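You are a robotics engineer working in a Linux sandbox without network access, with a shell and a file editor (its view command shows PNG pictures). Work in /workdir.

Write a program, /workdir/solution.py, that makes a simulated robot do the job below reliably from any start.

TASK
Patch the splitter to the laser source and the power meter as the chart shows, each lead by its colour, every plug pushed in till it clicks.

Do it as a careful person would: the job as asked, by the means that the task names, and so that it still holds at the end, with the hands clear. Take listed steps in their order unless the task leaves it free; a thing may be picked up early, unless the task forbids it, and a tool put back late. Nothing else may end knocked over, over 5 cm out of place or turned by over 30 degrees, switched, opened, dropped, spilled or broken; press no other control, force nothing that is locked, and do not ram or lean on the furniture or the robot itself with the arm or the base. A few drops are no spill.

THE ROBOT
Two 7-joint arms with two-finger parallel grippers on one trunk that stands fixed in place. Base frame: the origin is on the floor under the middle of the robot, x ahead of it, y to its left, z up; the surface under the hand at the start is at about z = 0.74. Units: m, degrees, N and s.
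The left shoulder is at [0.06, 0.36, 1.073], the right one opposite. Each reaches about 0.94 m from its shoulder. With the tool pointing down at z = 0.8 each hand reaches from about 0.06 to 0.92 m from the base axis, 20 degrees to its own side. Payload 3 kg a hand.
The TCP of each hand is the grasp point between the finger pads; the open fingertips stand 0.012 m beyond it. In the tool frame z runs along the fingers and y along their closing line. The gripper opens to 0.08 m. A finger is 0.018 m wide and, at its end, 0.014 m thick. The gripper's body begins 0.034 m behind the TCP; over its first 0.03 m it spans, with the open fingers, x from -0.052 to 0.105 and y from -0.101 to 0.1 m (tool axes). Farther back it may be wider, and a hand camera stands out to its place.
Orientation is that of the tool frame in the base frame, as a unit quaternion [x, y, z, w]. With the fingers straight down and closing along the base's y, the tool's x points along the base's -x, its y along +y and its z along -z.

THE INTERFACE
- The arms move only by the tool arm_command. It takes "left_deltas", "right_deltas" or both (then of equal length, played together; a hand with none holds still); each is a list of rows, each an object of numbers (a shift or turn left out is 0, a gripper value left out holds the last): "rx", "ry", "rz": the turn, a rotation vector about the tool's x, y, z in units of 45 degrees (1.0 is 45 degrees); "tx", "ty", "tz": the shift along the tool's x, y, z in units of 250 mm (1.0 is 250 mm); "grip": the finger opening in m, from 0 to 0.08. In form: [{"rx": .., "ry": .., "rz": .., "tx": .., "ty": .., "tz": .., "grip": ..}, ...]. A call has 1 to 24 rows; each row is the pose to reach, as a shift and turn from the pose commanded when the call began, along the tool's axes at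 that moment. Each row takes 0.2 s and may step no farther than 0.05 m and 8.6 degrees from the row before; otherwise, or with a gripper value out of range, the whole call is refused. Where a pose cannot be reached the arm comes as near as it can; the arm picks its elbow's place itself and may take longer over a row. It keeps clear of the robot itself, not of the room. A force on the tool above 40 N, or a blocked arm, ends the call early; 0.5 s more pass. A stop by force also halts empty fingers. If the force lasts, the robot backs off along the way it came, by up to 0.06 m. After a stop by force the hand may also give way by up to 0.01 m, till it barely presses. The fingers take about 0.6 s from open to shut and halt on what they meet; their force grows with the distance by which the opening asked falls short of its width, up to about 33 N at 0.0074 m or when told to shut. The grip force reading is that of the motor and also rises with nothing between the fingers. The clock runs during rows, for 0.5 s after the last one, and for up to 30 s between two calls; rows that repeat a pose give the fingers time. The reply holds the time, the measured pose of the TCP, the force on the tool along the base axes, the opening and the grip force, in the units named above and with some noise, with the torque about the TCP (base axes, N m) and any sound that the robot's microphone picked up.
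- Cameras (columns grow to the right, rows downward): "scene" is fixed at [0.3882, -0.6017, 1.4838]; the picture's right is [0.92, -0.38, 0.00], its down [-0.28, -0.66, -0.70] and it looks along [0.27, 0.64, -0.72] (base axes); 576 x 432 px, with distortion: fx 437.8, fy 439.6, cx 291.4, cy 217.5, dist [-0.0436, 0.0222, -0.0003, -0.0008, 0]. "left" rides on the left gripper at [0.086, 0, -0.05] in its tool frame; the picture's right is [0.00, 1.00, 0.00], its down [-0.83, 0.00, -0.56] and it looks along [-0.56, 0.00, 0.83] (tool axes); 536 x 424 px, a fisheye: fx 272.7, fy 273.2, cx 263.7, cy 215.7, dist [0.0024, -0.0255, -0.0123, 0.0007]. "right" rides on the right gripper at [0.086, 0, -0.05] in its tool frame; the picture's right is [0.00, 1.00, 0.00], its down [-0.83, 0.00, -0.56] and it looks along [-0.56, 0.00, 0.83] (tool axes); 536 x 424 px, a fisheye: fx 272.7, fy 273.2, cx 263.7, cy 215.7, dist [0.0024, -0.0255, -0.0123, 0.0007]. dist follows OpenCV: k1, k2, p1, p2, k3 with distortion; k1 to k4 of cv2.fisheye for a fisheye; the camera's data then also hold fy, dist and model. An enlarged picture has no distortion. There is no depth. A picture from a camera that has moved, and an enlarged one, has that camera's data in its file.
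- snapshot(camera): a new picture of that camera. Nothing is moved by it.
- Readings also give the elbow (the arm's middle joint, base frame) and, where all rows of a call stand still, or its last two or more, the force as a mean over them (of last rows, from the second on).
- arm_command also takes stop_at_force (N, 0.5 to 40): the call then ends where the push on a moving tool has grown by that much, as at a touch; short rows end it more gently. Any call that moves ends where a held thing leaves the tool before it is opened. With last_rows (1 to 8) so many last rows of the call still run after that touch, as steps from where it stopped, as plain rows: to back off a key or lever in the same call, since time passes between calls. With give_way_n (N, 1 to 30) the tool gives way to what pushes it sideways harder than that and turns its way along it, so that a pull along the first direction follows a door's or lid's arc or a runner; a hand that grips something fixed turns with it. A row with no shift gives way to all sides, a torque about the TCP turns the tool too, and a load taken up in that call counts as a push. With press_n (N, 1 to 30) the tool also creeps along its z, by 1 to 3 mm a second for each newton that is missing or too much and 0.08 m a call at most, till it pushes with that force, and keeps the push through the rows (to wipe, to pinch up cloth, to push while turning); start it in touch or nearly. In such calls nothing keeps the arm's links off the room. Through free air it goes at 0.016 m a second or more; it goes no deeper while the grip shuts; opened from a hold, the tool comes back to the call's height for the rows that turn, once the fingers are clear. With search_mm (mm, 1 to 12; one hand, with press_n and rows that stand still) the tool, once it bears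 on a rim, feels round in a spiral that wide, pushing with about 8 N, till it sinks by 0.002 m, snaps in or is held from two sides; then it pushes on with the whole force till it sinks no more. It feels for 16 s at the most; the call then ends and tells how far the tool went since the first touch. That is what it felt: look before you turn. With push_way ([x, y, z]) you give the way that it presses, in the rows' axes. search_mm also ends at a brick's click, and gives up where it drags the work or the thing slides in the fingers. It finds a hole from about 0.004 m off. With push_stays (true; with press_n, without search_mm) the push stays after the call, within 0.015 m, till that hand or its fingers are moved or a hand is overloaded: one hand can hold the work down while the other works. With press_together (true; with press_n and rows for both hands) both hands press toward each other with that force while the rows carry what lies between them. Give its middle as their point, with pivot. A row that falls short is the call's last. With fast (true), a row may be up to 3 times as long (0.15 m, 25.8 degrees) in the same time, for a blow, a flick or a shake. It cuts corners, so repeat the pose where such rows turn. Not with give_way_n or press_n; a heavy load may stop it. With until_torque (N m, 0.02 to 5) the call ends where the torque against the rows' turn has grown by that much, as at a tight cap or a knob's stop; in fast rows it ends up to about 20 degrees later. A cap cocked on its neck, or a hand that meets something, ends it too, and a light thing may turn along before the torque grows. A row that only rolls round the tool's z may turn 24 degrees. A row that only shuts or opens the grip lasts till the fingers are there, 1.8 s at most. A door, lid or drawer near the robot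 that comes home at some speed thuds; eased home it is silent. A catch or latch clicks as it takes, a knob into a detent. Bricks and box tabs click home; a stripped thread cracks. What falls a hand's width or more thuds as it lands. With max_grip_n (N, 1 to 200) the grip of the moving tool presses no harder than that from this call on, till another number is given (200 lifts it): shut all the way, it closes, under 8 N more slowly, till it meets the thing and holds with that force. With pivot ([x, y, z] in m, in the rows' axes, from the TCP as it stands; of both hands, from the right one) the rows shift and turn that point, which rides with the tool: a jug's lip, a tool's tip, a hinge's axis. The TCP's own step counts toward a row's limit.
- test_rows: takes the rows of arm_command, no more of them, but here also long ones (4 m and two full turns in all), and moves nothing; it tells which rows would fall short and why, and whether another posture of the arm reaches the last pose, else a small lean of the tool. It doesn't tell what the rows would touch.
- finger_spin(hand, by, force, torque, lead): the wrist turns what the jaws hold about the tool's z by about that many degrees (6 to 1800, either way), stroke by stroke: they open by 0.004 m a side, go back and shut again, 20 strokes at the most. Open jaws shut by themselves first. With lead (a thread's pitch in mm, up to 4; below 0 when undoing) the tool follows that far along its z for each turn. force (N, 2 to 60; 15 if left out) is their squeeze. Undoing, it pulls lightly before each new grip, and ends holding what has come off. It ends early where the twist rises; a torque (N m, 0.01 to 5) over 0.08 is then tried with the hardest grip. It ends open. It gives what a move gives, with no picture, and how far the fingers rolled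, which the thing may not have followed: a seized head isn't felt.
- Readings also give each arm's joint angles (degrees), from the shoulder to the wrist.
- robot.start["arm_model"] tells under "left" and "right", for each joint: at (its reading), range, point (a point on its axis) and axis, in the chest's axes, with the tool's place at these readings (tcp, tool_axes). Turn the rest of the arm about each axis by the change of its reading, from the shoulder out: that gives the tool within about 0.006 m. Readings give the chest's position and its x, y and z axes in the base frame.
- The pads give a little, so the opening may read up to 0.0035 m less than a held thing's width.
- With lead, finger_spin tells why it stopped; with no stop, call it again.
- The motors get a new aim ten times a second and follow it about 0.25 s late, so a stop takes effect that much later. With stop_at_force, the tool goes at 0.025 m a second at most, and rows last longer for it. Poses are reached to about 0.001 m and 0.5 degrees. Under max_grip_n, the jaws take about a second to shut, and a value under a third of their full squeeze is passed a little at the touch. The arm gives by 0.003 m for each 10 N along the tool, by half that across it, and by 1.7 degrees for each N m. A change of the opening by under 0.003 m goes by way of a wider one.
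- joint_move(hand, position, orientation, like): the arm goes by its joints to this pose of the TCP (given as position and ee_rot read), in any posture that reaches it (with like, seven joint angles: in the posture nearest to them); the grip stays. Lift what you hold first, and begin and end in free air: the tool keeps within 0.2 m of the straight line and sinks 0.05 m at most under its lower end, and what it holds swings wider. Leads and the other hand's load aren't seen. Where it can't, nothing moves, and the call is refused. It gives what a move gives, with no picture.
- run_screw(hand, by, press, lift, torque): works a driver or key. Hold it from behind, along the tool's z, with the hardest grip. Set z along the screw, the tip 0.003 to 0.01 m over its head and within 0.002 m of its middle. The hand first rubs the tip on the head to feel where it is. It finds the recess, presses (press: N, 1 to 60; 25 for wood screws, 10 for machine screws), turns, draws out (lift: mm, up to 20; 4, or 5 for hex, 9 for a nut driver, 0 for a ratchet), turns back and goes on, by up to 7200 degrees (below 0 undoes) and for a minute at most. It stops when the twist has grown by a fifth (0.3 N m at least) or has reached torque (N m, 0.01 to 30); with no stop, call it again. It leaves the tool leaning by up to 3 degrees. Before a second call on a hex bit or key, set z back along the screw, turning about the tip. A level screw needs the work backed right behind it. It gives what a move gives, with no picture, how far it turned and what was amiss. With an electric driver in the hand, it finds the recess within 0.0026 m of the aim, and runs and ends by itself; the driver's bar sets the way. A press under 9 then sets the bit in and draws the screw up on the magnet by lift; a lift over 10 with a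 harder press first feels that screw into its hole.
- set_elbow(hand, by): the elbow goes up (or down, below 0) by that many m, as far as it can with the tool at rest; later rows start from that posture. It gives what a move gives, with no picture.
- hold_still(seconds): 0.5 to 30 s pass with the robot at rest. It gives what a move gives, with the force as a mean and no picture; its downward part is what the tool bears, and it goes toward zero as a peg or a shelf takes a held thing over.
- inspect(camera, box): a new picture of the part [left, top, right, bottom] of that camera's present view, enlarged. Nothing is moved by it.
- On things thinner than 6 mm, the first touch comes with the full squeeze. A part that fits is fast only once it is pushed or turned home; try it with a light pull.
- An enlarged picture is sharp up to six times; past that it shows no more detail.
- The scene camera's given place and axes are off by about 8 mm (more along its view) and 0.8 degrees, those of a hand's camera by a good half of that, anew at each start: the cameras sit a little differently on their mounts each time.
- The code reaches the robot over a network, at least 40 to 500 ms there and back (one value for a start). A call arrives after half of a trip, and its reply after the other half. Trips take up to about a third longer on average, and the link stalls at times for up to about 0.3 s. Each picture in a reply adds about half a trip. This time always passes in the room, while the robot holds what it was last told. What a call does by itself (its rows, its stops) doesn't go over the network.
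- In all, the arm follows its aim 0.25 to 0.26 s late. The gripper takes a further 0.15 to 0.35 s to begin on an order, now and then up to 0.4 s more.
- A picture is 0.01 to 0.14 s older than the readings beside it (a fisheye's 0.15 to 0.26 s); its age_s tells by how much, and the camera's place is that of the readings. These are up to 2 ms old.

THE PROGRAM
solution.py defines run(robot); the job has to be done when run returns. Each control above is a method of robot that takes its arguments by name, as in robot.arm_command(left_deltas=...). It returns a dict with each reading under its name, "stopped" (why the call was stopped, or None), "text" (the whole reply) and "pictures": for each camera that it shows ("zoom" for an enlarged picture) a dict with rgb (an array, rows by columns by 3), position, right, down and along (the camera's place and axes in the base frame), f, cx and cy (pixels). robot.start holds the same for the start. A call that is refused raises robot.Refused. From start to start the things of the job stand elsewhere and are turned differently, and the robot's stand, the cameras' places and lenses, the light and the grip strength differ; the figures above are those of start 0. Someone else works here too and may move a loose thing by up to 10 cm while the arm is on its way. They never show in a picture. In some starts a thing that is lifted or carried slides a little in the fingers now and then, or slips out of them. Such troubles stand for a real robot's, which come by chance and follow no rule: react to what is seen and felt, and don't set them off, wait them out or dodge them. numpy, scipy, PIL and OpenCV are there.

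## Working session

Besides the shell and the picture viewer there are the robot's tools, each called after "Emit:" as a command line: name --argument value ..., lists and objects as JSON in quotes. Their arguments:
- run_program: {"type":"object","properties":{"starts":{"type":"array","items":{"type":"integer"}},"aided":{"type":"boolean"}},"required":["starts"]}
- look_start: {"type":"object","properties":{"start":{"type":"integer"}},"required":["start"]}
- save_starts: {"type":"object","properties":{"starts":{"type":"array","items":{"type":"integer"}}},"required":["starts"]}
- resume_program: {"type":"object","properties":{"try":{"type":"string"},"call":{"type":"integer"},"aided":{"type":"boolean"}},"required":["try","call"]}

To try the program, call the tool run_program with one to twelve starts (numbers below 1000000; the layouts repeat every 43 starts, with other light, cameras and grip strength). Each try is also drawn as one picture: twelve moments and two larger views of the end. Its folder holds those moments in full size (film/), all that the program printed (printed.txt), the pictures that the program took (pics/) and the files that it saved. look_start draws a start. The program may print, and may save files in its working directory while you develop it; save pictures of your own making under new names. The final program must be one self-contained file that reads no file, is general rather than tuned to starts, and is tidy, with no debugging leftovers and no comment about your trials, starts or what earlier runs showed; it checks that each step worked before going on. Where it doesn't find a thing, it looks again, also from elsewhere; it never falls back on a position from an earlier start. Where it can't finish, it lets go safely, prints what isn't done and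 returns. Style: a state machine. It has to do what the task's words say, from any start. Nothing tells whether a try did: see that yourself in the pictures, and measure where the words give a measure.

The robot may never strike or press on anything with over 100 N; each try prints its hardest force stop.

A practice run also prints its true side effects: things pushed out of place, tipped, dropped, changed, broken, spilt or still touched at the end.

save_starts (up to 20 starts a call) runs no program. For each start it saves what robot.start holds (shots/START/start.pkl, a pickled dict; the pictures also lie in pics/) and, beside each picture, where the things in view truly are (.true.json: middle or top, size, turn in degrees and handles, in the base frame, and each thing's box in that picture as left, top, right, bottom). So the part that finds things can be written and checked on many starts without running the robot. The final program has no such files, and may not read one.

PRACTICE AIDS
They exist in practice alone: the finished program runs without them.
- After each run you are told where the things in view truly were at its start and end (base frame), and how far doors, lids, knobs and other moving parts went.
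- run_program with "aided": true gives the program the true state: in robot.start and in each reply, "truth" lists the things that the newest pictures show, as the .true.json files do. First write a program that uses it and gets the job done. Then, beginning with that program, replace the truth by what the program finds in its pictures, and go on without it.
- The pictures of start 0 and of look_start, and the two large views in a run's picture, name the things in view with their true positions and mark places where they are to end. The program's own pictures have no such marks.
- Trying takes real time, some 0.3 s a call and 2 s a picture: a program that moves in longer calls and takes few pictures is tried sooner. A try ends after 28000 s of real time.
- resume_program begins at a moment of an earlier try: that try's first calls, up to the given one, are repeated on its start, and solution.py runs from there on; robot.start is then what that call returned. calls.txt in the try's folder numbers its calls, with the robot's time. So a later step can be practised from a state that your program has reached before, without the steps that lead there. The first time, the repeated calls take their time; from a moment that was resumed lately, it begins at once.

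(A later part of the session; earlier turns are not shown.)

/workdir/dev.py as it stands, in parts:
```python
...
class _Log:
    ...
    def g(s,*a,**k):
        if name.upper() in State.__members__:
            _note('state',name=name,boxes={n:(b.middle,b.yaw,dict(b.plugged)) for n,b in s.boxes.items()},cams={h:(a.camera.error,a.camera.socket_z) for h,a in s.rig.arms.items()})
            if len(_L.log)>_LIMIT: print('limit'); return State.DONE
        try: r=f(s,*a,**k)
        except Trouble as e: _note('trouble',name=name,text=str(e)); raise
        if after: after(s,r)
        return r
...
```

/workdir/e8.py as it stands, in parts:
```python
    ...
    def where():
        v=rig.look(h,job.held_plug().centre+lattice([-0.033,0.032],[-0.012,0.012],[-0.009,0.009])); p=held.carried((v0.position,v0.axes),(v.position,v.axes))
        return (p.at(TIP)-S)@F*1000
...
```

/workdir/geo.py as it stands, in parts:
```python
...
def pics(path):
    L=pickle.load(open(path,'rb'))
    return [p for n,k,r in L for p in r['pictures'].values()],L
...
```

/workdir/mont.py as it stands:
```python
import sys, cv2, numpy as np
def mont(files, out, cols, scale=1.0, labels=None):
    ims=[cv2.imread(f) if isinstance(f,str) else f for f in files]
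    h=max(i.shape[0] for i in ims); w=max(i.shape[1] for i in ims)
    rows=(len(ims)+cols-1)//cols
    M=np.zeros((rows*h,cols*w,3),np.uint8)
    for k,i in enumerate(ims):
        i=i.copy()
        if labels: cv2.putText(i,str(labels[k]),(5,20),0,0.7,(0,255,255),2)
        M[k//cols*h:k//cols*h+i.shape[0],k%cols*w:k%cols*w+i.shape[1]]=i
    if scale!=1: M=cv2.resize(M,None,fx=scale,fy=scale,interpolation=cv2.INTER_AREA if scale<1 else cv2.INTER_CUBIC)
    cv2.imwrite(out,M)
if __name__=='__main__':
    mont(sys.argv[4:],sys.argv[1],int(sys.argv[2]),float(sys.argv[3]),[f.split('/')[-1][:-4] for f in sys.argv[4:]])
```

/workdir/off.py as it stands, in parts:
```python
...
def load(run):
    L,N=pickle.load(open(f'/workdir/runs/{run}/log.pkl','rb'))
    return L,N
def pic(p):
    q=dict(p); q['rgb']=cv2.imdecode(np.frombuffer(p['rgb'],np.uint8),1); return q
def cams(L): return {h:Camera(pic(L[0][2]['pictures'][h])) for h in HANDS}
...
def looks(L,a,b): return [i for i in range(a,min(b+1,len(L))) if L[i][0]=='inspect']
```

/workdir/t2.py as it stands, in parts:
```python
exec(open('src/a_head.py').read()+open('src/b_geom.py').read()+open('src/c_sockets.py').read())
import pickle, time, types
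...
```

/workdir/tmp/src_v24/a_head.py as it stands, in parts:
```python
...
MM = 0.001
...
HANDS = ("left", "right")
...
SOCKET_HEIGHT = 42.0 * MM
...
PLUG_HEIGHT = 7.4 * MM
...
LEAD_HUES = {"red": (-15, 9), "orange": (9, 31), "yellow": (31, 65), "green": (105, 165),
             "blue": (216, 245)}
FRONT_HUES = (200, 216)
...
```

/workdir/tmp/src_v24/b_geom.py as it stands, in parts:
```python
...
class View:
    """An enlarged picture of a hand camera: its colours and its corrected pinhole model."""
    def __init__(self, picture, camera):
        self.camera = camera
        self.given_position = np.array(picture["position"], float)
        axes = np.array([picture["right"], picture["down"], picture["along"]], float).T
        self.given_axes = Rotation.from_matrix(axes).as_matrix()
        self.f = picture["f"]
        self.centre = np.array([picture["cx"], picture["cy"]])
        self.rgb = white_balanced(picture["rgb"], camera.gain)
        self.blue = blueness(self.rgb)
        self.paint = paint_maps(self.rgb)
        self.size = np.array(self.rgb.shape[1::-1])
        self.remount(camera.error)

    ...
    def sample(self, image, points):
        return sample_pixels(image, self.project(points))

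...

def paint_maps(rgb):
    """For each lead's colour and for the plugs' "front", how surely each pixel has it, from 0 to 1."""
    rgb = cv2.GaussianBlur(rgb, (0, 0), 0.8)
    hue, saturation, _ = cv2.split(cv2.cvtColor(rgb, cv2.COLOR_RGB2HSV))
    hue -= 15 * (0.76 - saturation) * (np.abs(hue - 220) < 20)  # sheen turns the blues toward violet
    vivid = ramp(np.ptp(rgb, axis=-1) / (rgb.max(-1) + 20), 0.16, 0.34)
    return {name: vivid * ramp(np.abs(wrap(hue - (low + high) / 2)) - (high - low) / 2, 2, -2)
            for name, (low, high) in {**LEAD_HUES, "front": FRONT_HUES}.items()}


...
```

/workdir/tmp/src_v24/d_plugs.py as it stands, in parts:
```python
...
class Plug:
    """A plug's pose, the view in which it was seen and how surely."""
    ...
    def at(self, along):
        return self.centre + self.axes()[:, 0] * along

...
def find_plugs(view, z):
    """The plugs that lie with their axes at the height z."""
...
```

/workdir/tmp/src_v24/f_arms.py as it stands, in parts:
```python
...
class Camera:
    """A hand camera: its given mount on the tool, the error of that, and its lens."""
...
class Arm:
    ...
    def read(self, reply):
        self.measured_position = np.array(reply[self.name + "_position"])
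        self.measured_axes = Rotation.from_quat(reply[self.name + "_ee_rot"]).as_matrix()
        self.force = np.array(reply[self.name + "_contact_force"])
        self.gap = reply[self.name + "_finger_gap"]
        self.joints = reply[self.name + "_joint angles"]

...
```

Emit:
save_starts --starts '[1095,1096,1097,1098,1099,1100,1101,1102,1103,1104,1105,1106,1107,1108,1109,1110,1111,1112,1113,1114]'

```text
shots/1095: start.pkl, pics/000_scene.true.json, pics/000_right.true.json, pics/000_left.true.json
shots/1096: start.pkl, pics/000_scene.true.json, pics/000_right.true.json, pics/000_left.true.json
shots/1097: start.pkl, pics/000_scene.true.json, pics/000_right.true.json, pics/000_left.true.json
shots/1098: start.pkl, pics/000_scene.true.json, pics/000_right.true.json, pics/000_left.true.json
shots/1099: start.pkl, pics/000_scene.true.json, pics/000_right.true.json, pics/000_left.true.json
shots/1100: start.pkl, pics/000_scene.true.json, pics/000_right.true.json, pics/000_left.true.json
shots/1101: start.pkl, pics/000_scene.true.json, pics/000_right.true.json, pics/000_left.true.json
shots/1102: start.pkl, pics/000_scene.true.json, pics/000_right.true.json, pics/000_left.true.json
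shots/1103: start.pkl, pics/000_scene.true.json, pics/000_right.true.json, pics/000_left.true.json
shots/1104: start.pkl, pics/000_scene.true.json, pics/000_right.true.json, pics/000_left.true.json
shots/1105: start.pkl, pics/000_scene.true.json, pics/000_right.true.json, pics/000_left.true.json
shots/1106: start.pkl, pics/000_scene.true.json, pics/000_right.true.json, pics/000_left.true.json
shots/1107: start.pkl, pics/000_scene.true.json, pics/000_right.true.json, pics/000_left.true.json
shots/1108: start.pkl, pics/000_scene.true.json, pics/000_right.true.json, pics/000_left.true.json
shots/1109: start.pkl, pics/000_scene.true.json, pics/000_right.true.json, pics/000_left.true.json
shots/1110: start.pkl, pics/000_scene.true.json, pics/000_right.true.json, pics/000_left.true.json
shots/1111: start.pkl, pics/000_scene.true.json, pics/000_right.true.json, pics/000_left.true.json
shots/1112: start.pkl, pics/000_scene.true.json, pics/000_right.true.json, pics/000_left.true.json
shots/1113: start.pkl, pics/000_scene.true.json, pics/000_right.true.json, pics/000_left.true.json
shots/1114: start.pkl, pics/000_scene.true.json, pics/000_right.true.json, pics/000_left.true.json
```

```bash
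cd /workdir && cat > q49.py <<'E'
from off import *
import os
R=[]
def stat(name,pics):
    for h in HANDS:
        rgb=pics[h]['rgb']; g=Camera(pics[h]).gain; part=rgb[20:170,130:410].astype(np.float32)
        grey=part[...,1]; noise=np.median(np.abs(grey-cv2.GaussianBlur(grey,(0,0),1.5)))
        sharp=np.percentile(np.abs(cv2.Laplacian(cv2.GaussianBlur(rgb[150:330,100:440,1].astype(np.float32),(0,0),0.5),-1)),99.5)/np.median(grey)
        R.append((name,h,float(np.median(grey)),float(np.median(part.max(-1))),round(float(g[0]),2),round(float(g[2]),2),round(float(noise),2),round(float(sharp),2)))
for s in os.listdir('shots'):
    if int(s)>=1000: stat('s'+s,pickle.load(open(f'shots/{s}/start.pkl','rb'))['pictures'])
for run in os.listdir('runs'):
    if run[:3] in ('022','023','027','028','029','030'):
        stat(run,{h:{'rgb':cv2.imread(f'runs/{run}/pics/000_{h}.png')[...,::-1]} for h in HANDS})
for k,name in ((2,'G'),(3,'max'),(4,'gainR'),(5,'gainB'),(6,'noise'),(7,'sharp')):
    R.sort(key=lambda r:r[k]); print(name,np.percentile([r[k] for r in R],[0,5,50,95,100]))
    print('   low',[(r[0],r[1][0],r[k]) for r in R[:5]]); print('   high',[(r[0],r[1][0],r[k]) for r in R[-7:]])
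E
python3 q49.py
```

```text
G [ 83.  93. 114. 150. 217.]
   low [('028_start96', 'l', 83.0), ('s1046', 'l', 84.0), ('s1003', 'l', 84.0), ('030_start203', 'l', 85.0), ('s1078', 'l', 87.0)]
   high [('030_start208', 'r', 159.0), ('s1106', 'r', 161.0), ('s1054', 'l', 166.0), ('s1094', 'r', 166.0), ('022_start56', 'r', 168.0), ('s1067', 'r', 179.0), ('030_start206', 'r', 217.0)]
max [ 87.    96.15 119.   156.   217.  ]
   low [('028_start96', 'l', 87.0), ('s1046', 'l', 87.0), ('s1003', 'l', 87.0), ('s1078', 'l', 88.0), ('029_start154', 'l', 91.0)]
   high [('022_start56', 'r', 169.0), ('s1106', 'r', 170.0), ('s1094', 'l', 171.0), ('s1094', 'r', 179.0), ('s1067', 'r', 185.0), ('030_start208', 'r', 187.0), ('030_start206', 'r', 217.0)]
gainR [0.94  0.98  1.035 1.09  1.22 ]
   low [('s1011', 'l', 0.94), ('029_start147', 'l', 0.95), ('023_start70', 'l', 0.96), ('027_start70', 'l', 0.96), ('030_start210', 'r', 0.96)]
   high [('s1096', 'r', 1.13), ('029_start135', 'l', 1.15), ('s1081', 'r', 1.15), ('s1108', 'r', 1.17), ('s1039', 'r', 1.17), ('030_start208', 'r', 1.21), ('s1098', 'l', 1.22)]
gainB [0.85 0.91 0.97 1.02 1.07]
   low [('030_start208', 'r', 0.85), ('s1098', 'l', 0.87), ('s1068', 'r', 0.88), ('s1081', 'r', 0.88), ('s1108', 'r', 0.88)]
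   high [('s1110', 'r', 1.03), ('023_start70', 'l', 1.04), ('027_start70', 'l', 1.04), ('030_start210', 'r', 1.04), ('s1104', 'l', 1.04), ('029_start147', 'l', 1.06), ('s1011', 'l', 1.07)]
noise [0.5  0.52 0.58 0.68 0.9 ]
   low [('s1038', 'r', 0.5), ('s1077', 'r', 0.5), ('s1055', 'l', 0.5), ('028_start101', 'l', 0.51), ('028_start113', 'l', 0.51)]
   high [('028_start94', 'l', 0.7), ('s1038', 'l', 0.71), ('030_start210', 'r', 0.71), ('s1112', 'r', 0.72), ('s1082', 'l', 0.75), ('030_start206', 'r', 0.88), ('s1037', 'l', 0.9)]
sharp [0.15 0.2  0.34 0.56 0.9 ]
   low [('s1080', 'r', 0.15), ('029_start135', 'r', 0.16), ('022_start56', 'r', 0.16), ('s1090', 'r', 0.17), ('028_start86', 'r', 0.17)]
   high [('029_start138', 'l', 0.67), ('s1007', 'l', 0.67), ('s1068', 'l', 0.71), ('023_start65', 'r', 0.72), ('s1090', 'l', 0.76), ('s1051', 'l', 0.77), ('029_start140', 'l', 0.9)]
```

```bash
cd /workdir && cp -r src tmp/src_v25 && python3 - <<'E'
p='src/b_geom.py'; s=open(p).read()
def sub(a,b):
    global s
    assert s.count(a)==1,a
    s=s.replace(a,b)
sub("self.paint = paint_maps(self.rgb)",'self.paint = paint_maps(self.rgb, cv2.blur(picture["rgb"], (3, 3)) > 247)')
sub('''def paint_maps(rgb):
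''','''def unclipped_hue(hue, rgb, clipped):
    """Undo the drift of the hues where a channel is clipped: orange toward yellow, the blues toward cyan."""
    hue = np.where(clipped[..., 0] & (hue < 65), 0.8 * hue, hue)
    blues = clipped[..., 2] & (np.abs(hue - 205) < 30)
    if not blues.any():
        return hue
    green = (rgb[..., 1] / 255) ** 2.2 - (rgb[..., 0] / 255) ** 2.2  # a plug's front has twice a blue lead's
    least = np.where(green > 0.6 * np.percentile(green[blues], 97), FRONT_HUES[0], LEAD_HUES["blue"][0]) + 5
    return np.where(blues, np.maximum(hue, least), hue).astype(np.float32)


def paint_maps(rgb, clipped):
''')
sub('''    return {name: vivid * ramp''','''    hue = unclipped_hue(hue, rgb, clipped & (vivid > 0)[..., None])
    return {name: vivid * ramp''')
open(p,'w').write(s)
E
cat > q50.py <<'E'
from off import *
import off, os
from multiprocessing import Pool
new=unclipped_hue
def mode(on): off.__dict__['unclipped_hue']=new if on else (lambda h,r,c:h)
def one(a):
    run,gain=a; L,N=load(run); C=cams(L); out=[]
    for j,n in enumerate(N):
        if n['kind']!='state' or n['name']!='pick': continue
        for h,(e,z) in n['cams'].items(): C[h].error,C[h].socket_z=e,z
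        i=looks(L,n['call'],n['call']+8)[0]; h=L[i][1]['camera']; p=pic(L[i][2]['pictures']['zoom'])
        t=next((m for m in N[j:] if m['kind']=='task'),None)
        if not t: continue
        if gain: 
            g=gain/np.median(p['rgb'][...,1]); p['rgb']=np.clip(p['rgb']*g,0,255).astype(np.uint8)
        sc=[]
        for on in (0,1):
            mode(on); v=View(p,C[h]); P=find_plugs(v,C[h].socket_z-SOCKET_HEIGHT+PLUG_HEIGHT)
            P=[q for q in P if np.linalg.norm(q.centre-t['plug']['centre'])<0.004]
            sc.append(max([q.score*(1 if q.colour==t['plug']['colour'] else -1) for q in P],default=0))
        out.append((t['plug']['colour'],*np.round(sc,2)))
    return out
if __name__=='__main__':
    with Pool(2) as p:
        print('206',[(c[0],float(a),float(b)) for c,a,b in p.map(one,[('030_start206',0)])[0]])
        runs=['022_start54','030_start208','029_start136','027_start77','022_start56','030_start205','028_start96','030_start200']
        for gain in (0,180,205,225,240):
            R=[x for r in p.map(one,[(r,gain) for r in runs]) for x in r]; S=np.array([r[1:] for r in R])
            print(gain,len(R),'mean',S.mean(0).round(3),'<0.6',(S<0.6).sum(0),'wrong',(S<0).sum(0),'worse',[(c,float(a),float(b)) for c,a,b in R if b<a-0.05 or b<0.6][:8])
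E
python3 q50.py
```

```text
206 [('r', 1.0, 1.0), ('r', 0.0, 1.0), ('r', 0.699999988079071, 1.0), ('o', 1.0, 1.0), ('o', 0.0, 1.0), ('o', -0.5199999809265137, 1.0), ('o', -0.5400000214576721, 1.0), ('o', 0.0, 1.0), ('o', 0.0, 1.0), ('o', 0.9200000166893005, 1.0), ('b', 0.9900000095367432, 1.0), ('b', 1.0, 1.0), ('b', 0.7699999809265137, 0.7699999809265137), ('b', 0.6499999761581421, 0.8899999856948853), ('g', 1.0, 1.0), ('g', 0.0, 0.99), ('g', 0.6600000262260437, 1.0), ('y', 1.0, 1.0), ('y', 0.9800000190734863, 0.9800000190734863)]
0 82 mean [0.989 0.989] <0.6 [0 0] wrong [0 0] worse []
180 82 mean [0.974 0.992] <0.6 [1 0] wrong [0 0] worse [('orange', 0.9900000095367432, 0.7799999713897705)]
205 82 mean [0.791 0.994] <0.6 [9 0] wrong [2 0] worse [('orange', 1.0, 0.7400000095367432)]
225 82 mean [0.53  0.963] <0.6 [31  2] wrong [5 0] worse [('orange', 0.0, 0.0), ('orange', 0.96, 0.0)]
240 82 mean [0.357 0.892] <0.6 [44  6] wrong [5 2] worse [('blue', -0.52, 0.0), ('orange', 0.0, 0.0), ('orange', 0.0, 0.0), ('orange', -0.6700000166893005, -0.9100000262260437), ('orange', 0.0, -0.95), ('yellow', 0.0, 0.0)]
```

```bash
cd /workdir && cat > q51.py <<'E'
from q50 import *
ims=[];labs=[]
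for run in ['022_start54','030_start208','029_start136','027_start77','022_start56','030_start205','028_start96','030_start200']:
    L,N=load(run); C=cams(L)
    for j,n in enumerate(N):
        if n['kind']!='state' or n['name']!='pick': continue
        for h,(e,z) in n['cams'].items(): C[h].error,C[h].socket_z=e,z
        i=looks(L,n['call'],n['call']+8)[0]; h=L[i][1]['camera']; p=pic(L[i][2]['pictures']['zoom'])
        t=next((m for m in N[j:] if m['kind']=='task'),None)
        if t['plug']['colour']!='orange': continue
        p['rgb']=np.clip(p['rgb']*(225/np.median(p['rgb'][...,1])),0,255).astype(np.uint8)
        v=View(p,C[h]); P=[q for q in find_plugs(v,C[h].socket_z-SOCKET_HEIGHT+PLUG_HEIGHT) if np.linalg.norm(q.centre-t['plug']['centre'])<0.004]
        if not P or P[0].score<0.8:
            m=np.dstack([v.paint['blue'],v.paint['front'],v.paint['orange']+0.5*v.paint['yellow']])*255
            ims+=[cv2.resize(p['rgb'][...,::-1],(360,360)),cv2.resize(m.astype(np.uint8),(360,360))]; labs+=[f'{run[9:]}@{i}','']
            pl=Plug('orange',t['plug']['centre'],t['plug']['yaw'])
            print(run,i,[np.round(v.sample(v.rgb,pl.at(a*MM)[None])[0]).tolist() for a in (0,12,23)],C[h].gain)
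mont(ims,'tmp/q10.png',4,1.0,labs)
E
python3 q51.py
```

```text
030_start208 367 [[307.0, 195.0, 108.0], [146.0, 231.0, 217.0], [156.0, 236.0, 217.0]] [1.2050226  1.0030569  0.85256225]
027_start77 250 [[262.0, 151.0, 57.0], [37.0, 159.0, 250.0], [44.0, 179.0, 250.0]] [1.0247064  0.99437094 0.9820878 ]
```

View /workdir/tmp/q10.png

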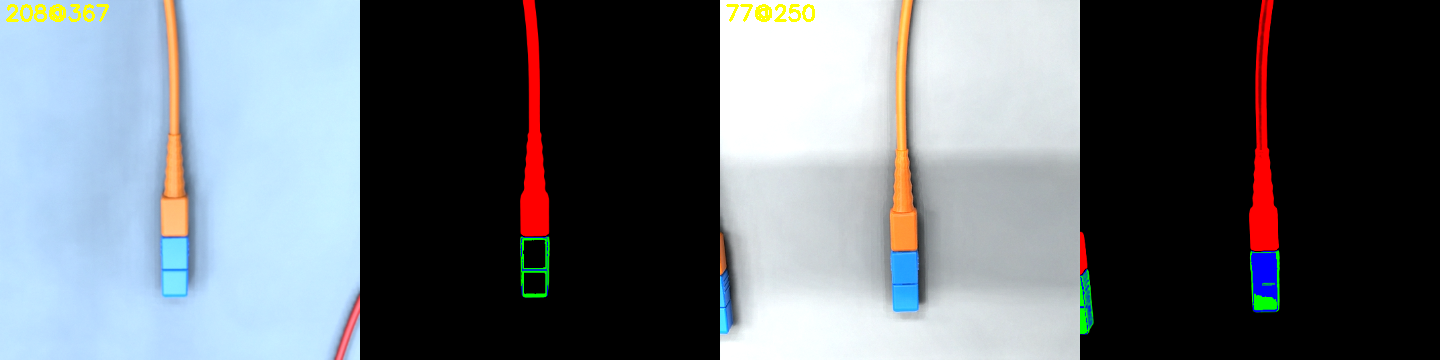

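```bash
cd /workdir && python3 - <<'E'
p='src/b_geom.py'; s=open(p).read()
a=s.index('def unclipped_hue'); b=s.index('def paint_maps')
s=s[:a]+'''def unclipped_hue(hue, rgb, clipped):
    """Undo the drift of the hues where a channel is clipped: orange toward yellow, the blues toward cyan."""
    hue = np.where(clipped[..., 0] & (hue < 65), 0.8 * hue, hue)
    blues = clipped[..., 2] & (np.abs(hue - 200) < 35)
    if not blues.any():
        return hue
    green = (rgb[..., 1] / 255) ** 2.2 - (rgb[..., 0] / 255) ** 2.2  # a plug's front has twice a blue lead's
    is_lead = (hue > 207) & (green < 0.6 * np.percentile(green[blues], 97))
    least = np.where(is_lead, LEAD_HUES["blue"][0], FRONT_HUES[0]) + 5
    return np.where(blues, np.maximum(hue, least), hue).astype(np.float32)


'''+s[b:]
open(p,'w').write(s)
E
python3 q50.py; python3 q1.py 030_start201 118 134; python3 q1.py 030_start201 440 460;  python3 q7.py 030_start204
```

```text
206 [('r', 1.0, 1.0), ('r', 0.0, 1.0), ('r', 0.699999988079071, 1.0), ('o', 1.0, 1.0), ('o', 0.0, 1.0), ('o', -0.5199999809265137, 1.0), ('o', -0.5400000214576721, 1.0), ('o', 0.0, 1.0), ('o', 0.0, 1.0), ('o', 0.9200000166893005, 1.0), ('b', 0.9900000095367432, 1.0), ('b', 1.0, 1.0), ('b', 0.7699999809265137, 0.7699999809265137), ('b', 0.6499999761581421, 0.8899999856948853), ('g', 1.0, 1.0), ('g', 0.0, 0.99), ('g', 0.6600000262260437, 1.0), ('y', 1.0, 1.0), ('y', 0.9800000190734863, 0.9800000190734863)]
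0 82 mean [0.989 0.989] <0.6 [0 0] wrong [0 0] worse []
180 82 mean [0.974 0.992] <0.6 [1 0] wrong [0 0] worse [('orange', 0.9900000095367432, 0.7799999713897705)]
205 82 mean [0.791 0.982] <0.6 [9 1] wrong [2 0] worse [('blue', 0.0, 0.0), ('orange', 1.0, 0.7699999809265137)]
225 82 mean [0.53  0.978] <0.6 [31  1] wrong [5 0] worse [('blue', 0.0, 0.0)]
240 82 mean [0.357 0.883] <0.6 [44  6] wrong [5 2] worse [('blue', -0.52, 0.0), ('orange', 0.0, 0.0), ('orange', -0.6700000166893005, -0.9100000262260437), ('blue', 0.0, 0.0), ('orange', 0.0, -0.95), ('blue', 0.0, 0.0)]
119 inspect {'camera': 'left', 'box': [67, 23, 295, 279]}  
120 inspect {'camera': 'left', 'box': [225, 23, 457, 279]}  
121 inspect {'camera': 'right', 'box': [66, 20, 297, 277]}  
122 inspect {'camera': 'right', 'box': [226, 19, 458, 277]}  
123 test_row   
124 test_row   
125 test_row   
126 test_row   
127 arm_comm l n7 [ 600.   321.  1031.5] F[0.9, -0.2, 0.6] g18.3 r n7 [ 415.2 -299.7  880.9] F[-0.1, -0.2, -0.4] g18.0   
129 inspect {'camera': 'right', 'box': [177, 90, 335, 256]}  
130 test_row   
131 arm_comm r n7 [ 368.8 -301.7  863.6] F[-0.1, 0.4, 0.0] g21.1   
132 arm_comm r n11 [ 373.5 -300.7  851.9] F[-0.8, 0.1, -0.1] g21.1 {'stop_at_force': 8}  
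133 arm_comm r n3 [ 363.4 -300.9  877.4] F[-0.8, 0.1, 0.2] g21.1   
440 arm_comm r n8 [ 606.2 -342.8  862.9] F[-0.4, -0.1, -0.2] g24.6   
441 arm_comm r n11 [ 629.2 -317.   771.4] F[0.6, -0.9, -0.8] g24.6 {'stop_at_force': 8}  
442 arm_comm r n9 [ 634.8 -314.7  758.5] F[0.4, 0.7, -0.3] g24.6 {'stop_at_force': 3}  
443 arm_comm r n9 [ 633.2 -313.3  755.3] F[0.2, -0.3, 0.0] g24.6 {'stop_at_force': 3}  
444 arm_comm r n1 [ 633.2 -313.3  755.3] F[-0.4, 0.6, -1.1] g8.4   
445 arm_comm r n2 [ 633.1 -313.2  757.8] F[0.1, 0.0, -0.4] g8.4   
446 arm_comm r n7 [ 633.3 -312.1  845.2] F[-0.2, 0.3, 0.0] g8.4   
448 inspect {'camera': 'right', 'box': [215, 258, 302, 348]}  
449 inspect {'camera': 'right', 'box': [213, 233, 304, 365]}  
450 test_row   
451 test_row   
452 arm_comm r n10 [ 650.5 -302.9  843.1] F[-0.4, -0.3, -0.2] g8.4   
453 arm_comm r n8 [ 651.6 -303.   773.8] F[-0.6, 0.5, -0.4] g8.4 {'stop_at_force': 8}  
454 arm_comm r n9 [ 651.7 -302.   757.4] F[-0.8, -0.1, -0.1] g8.4 {'stop_at_force': 3}  
455 arm_comm r n6 [ 651.6 -302.4  757.4] F[-0.2, 0.9, 1.3] g8.4 {'stop_at_force': 3} stopped in row 6 (right hand): the force on the tool changed by as much as was asked; the commanded pose now lies on the row's line, as far along as the tool got 
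456 arm_comm r n2 [ 651.6 -302.4  757.4] F[0.1, -0.3, 2.3] g8.4   
457 arm_comm r n2 [ 651.9 -302.2  758.4] F[-0.3, 0.6, -0.3] g8.4   
458 arm_comm r n1 [ 652.  -302.3  758.5] F[0.3, 0.3, 0.6] g18.1   
459 arm_comm r n8 [ 611.6 -311.9  871.8] F[-0.2, 0.1, 0.8] g18.1   
030_start204 491 arm_command 1, the hardest at 40 N stopped in row 12 (left hand): the force on the tool passed its limit at 40 N (the reading {'stop_at_force': 3} [0.5219, 0.0924, 0.7547] [0.5993, -0.3995, 1.0283]
```

```bash
cd /workdir && cp -r src tmp/src_v26 && cat src/*.py dev.py > solution.py && python3 -c "import ast;ast.parse(open('solution.py').read())"; awk 'length>115' src/*.py
```

```text
(no output)
```

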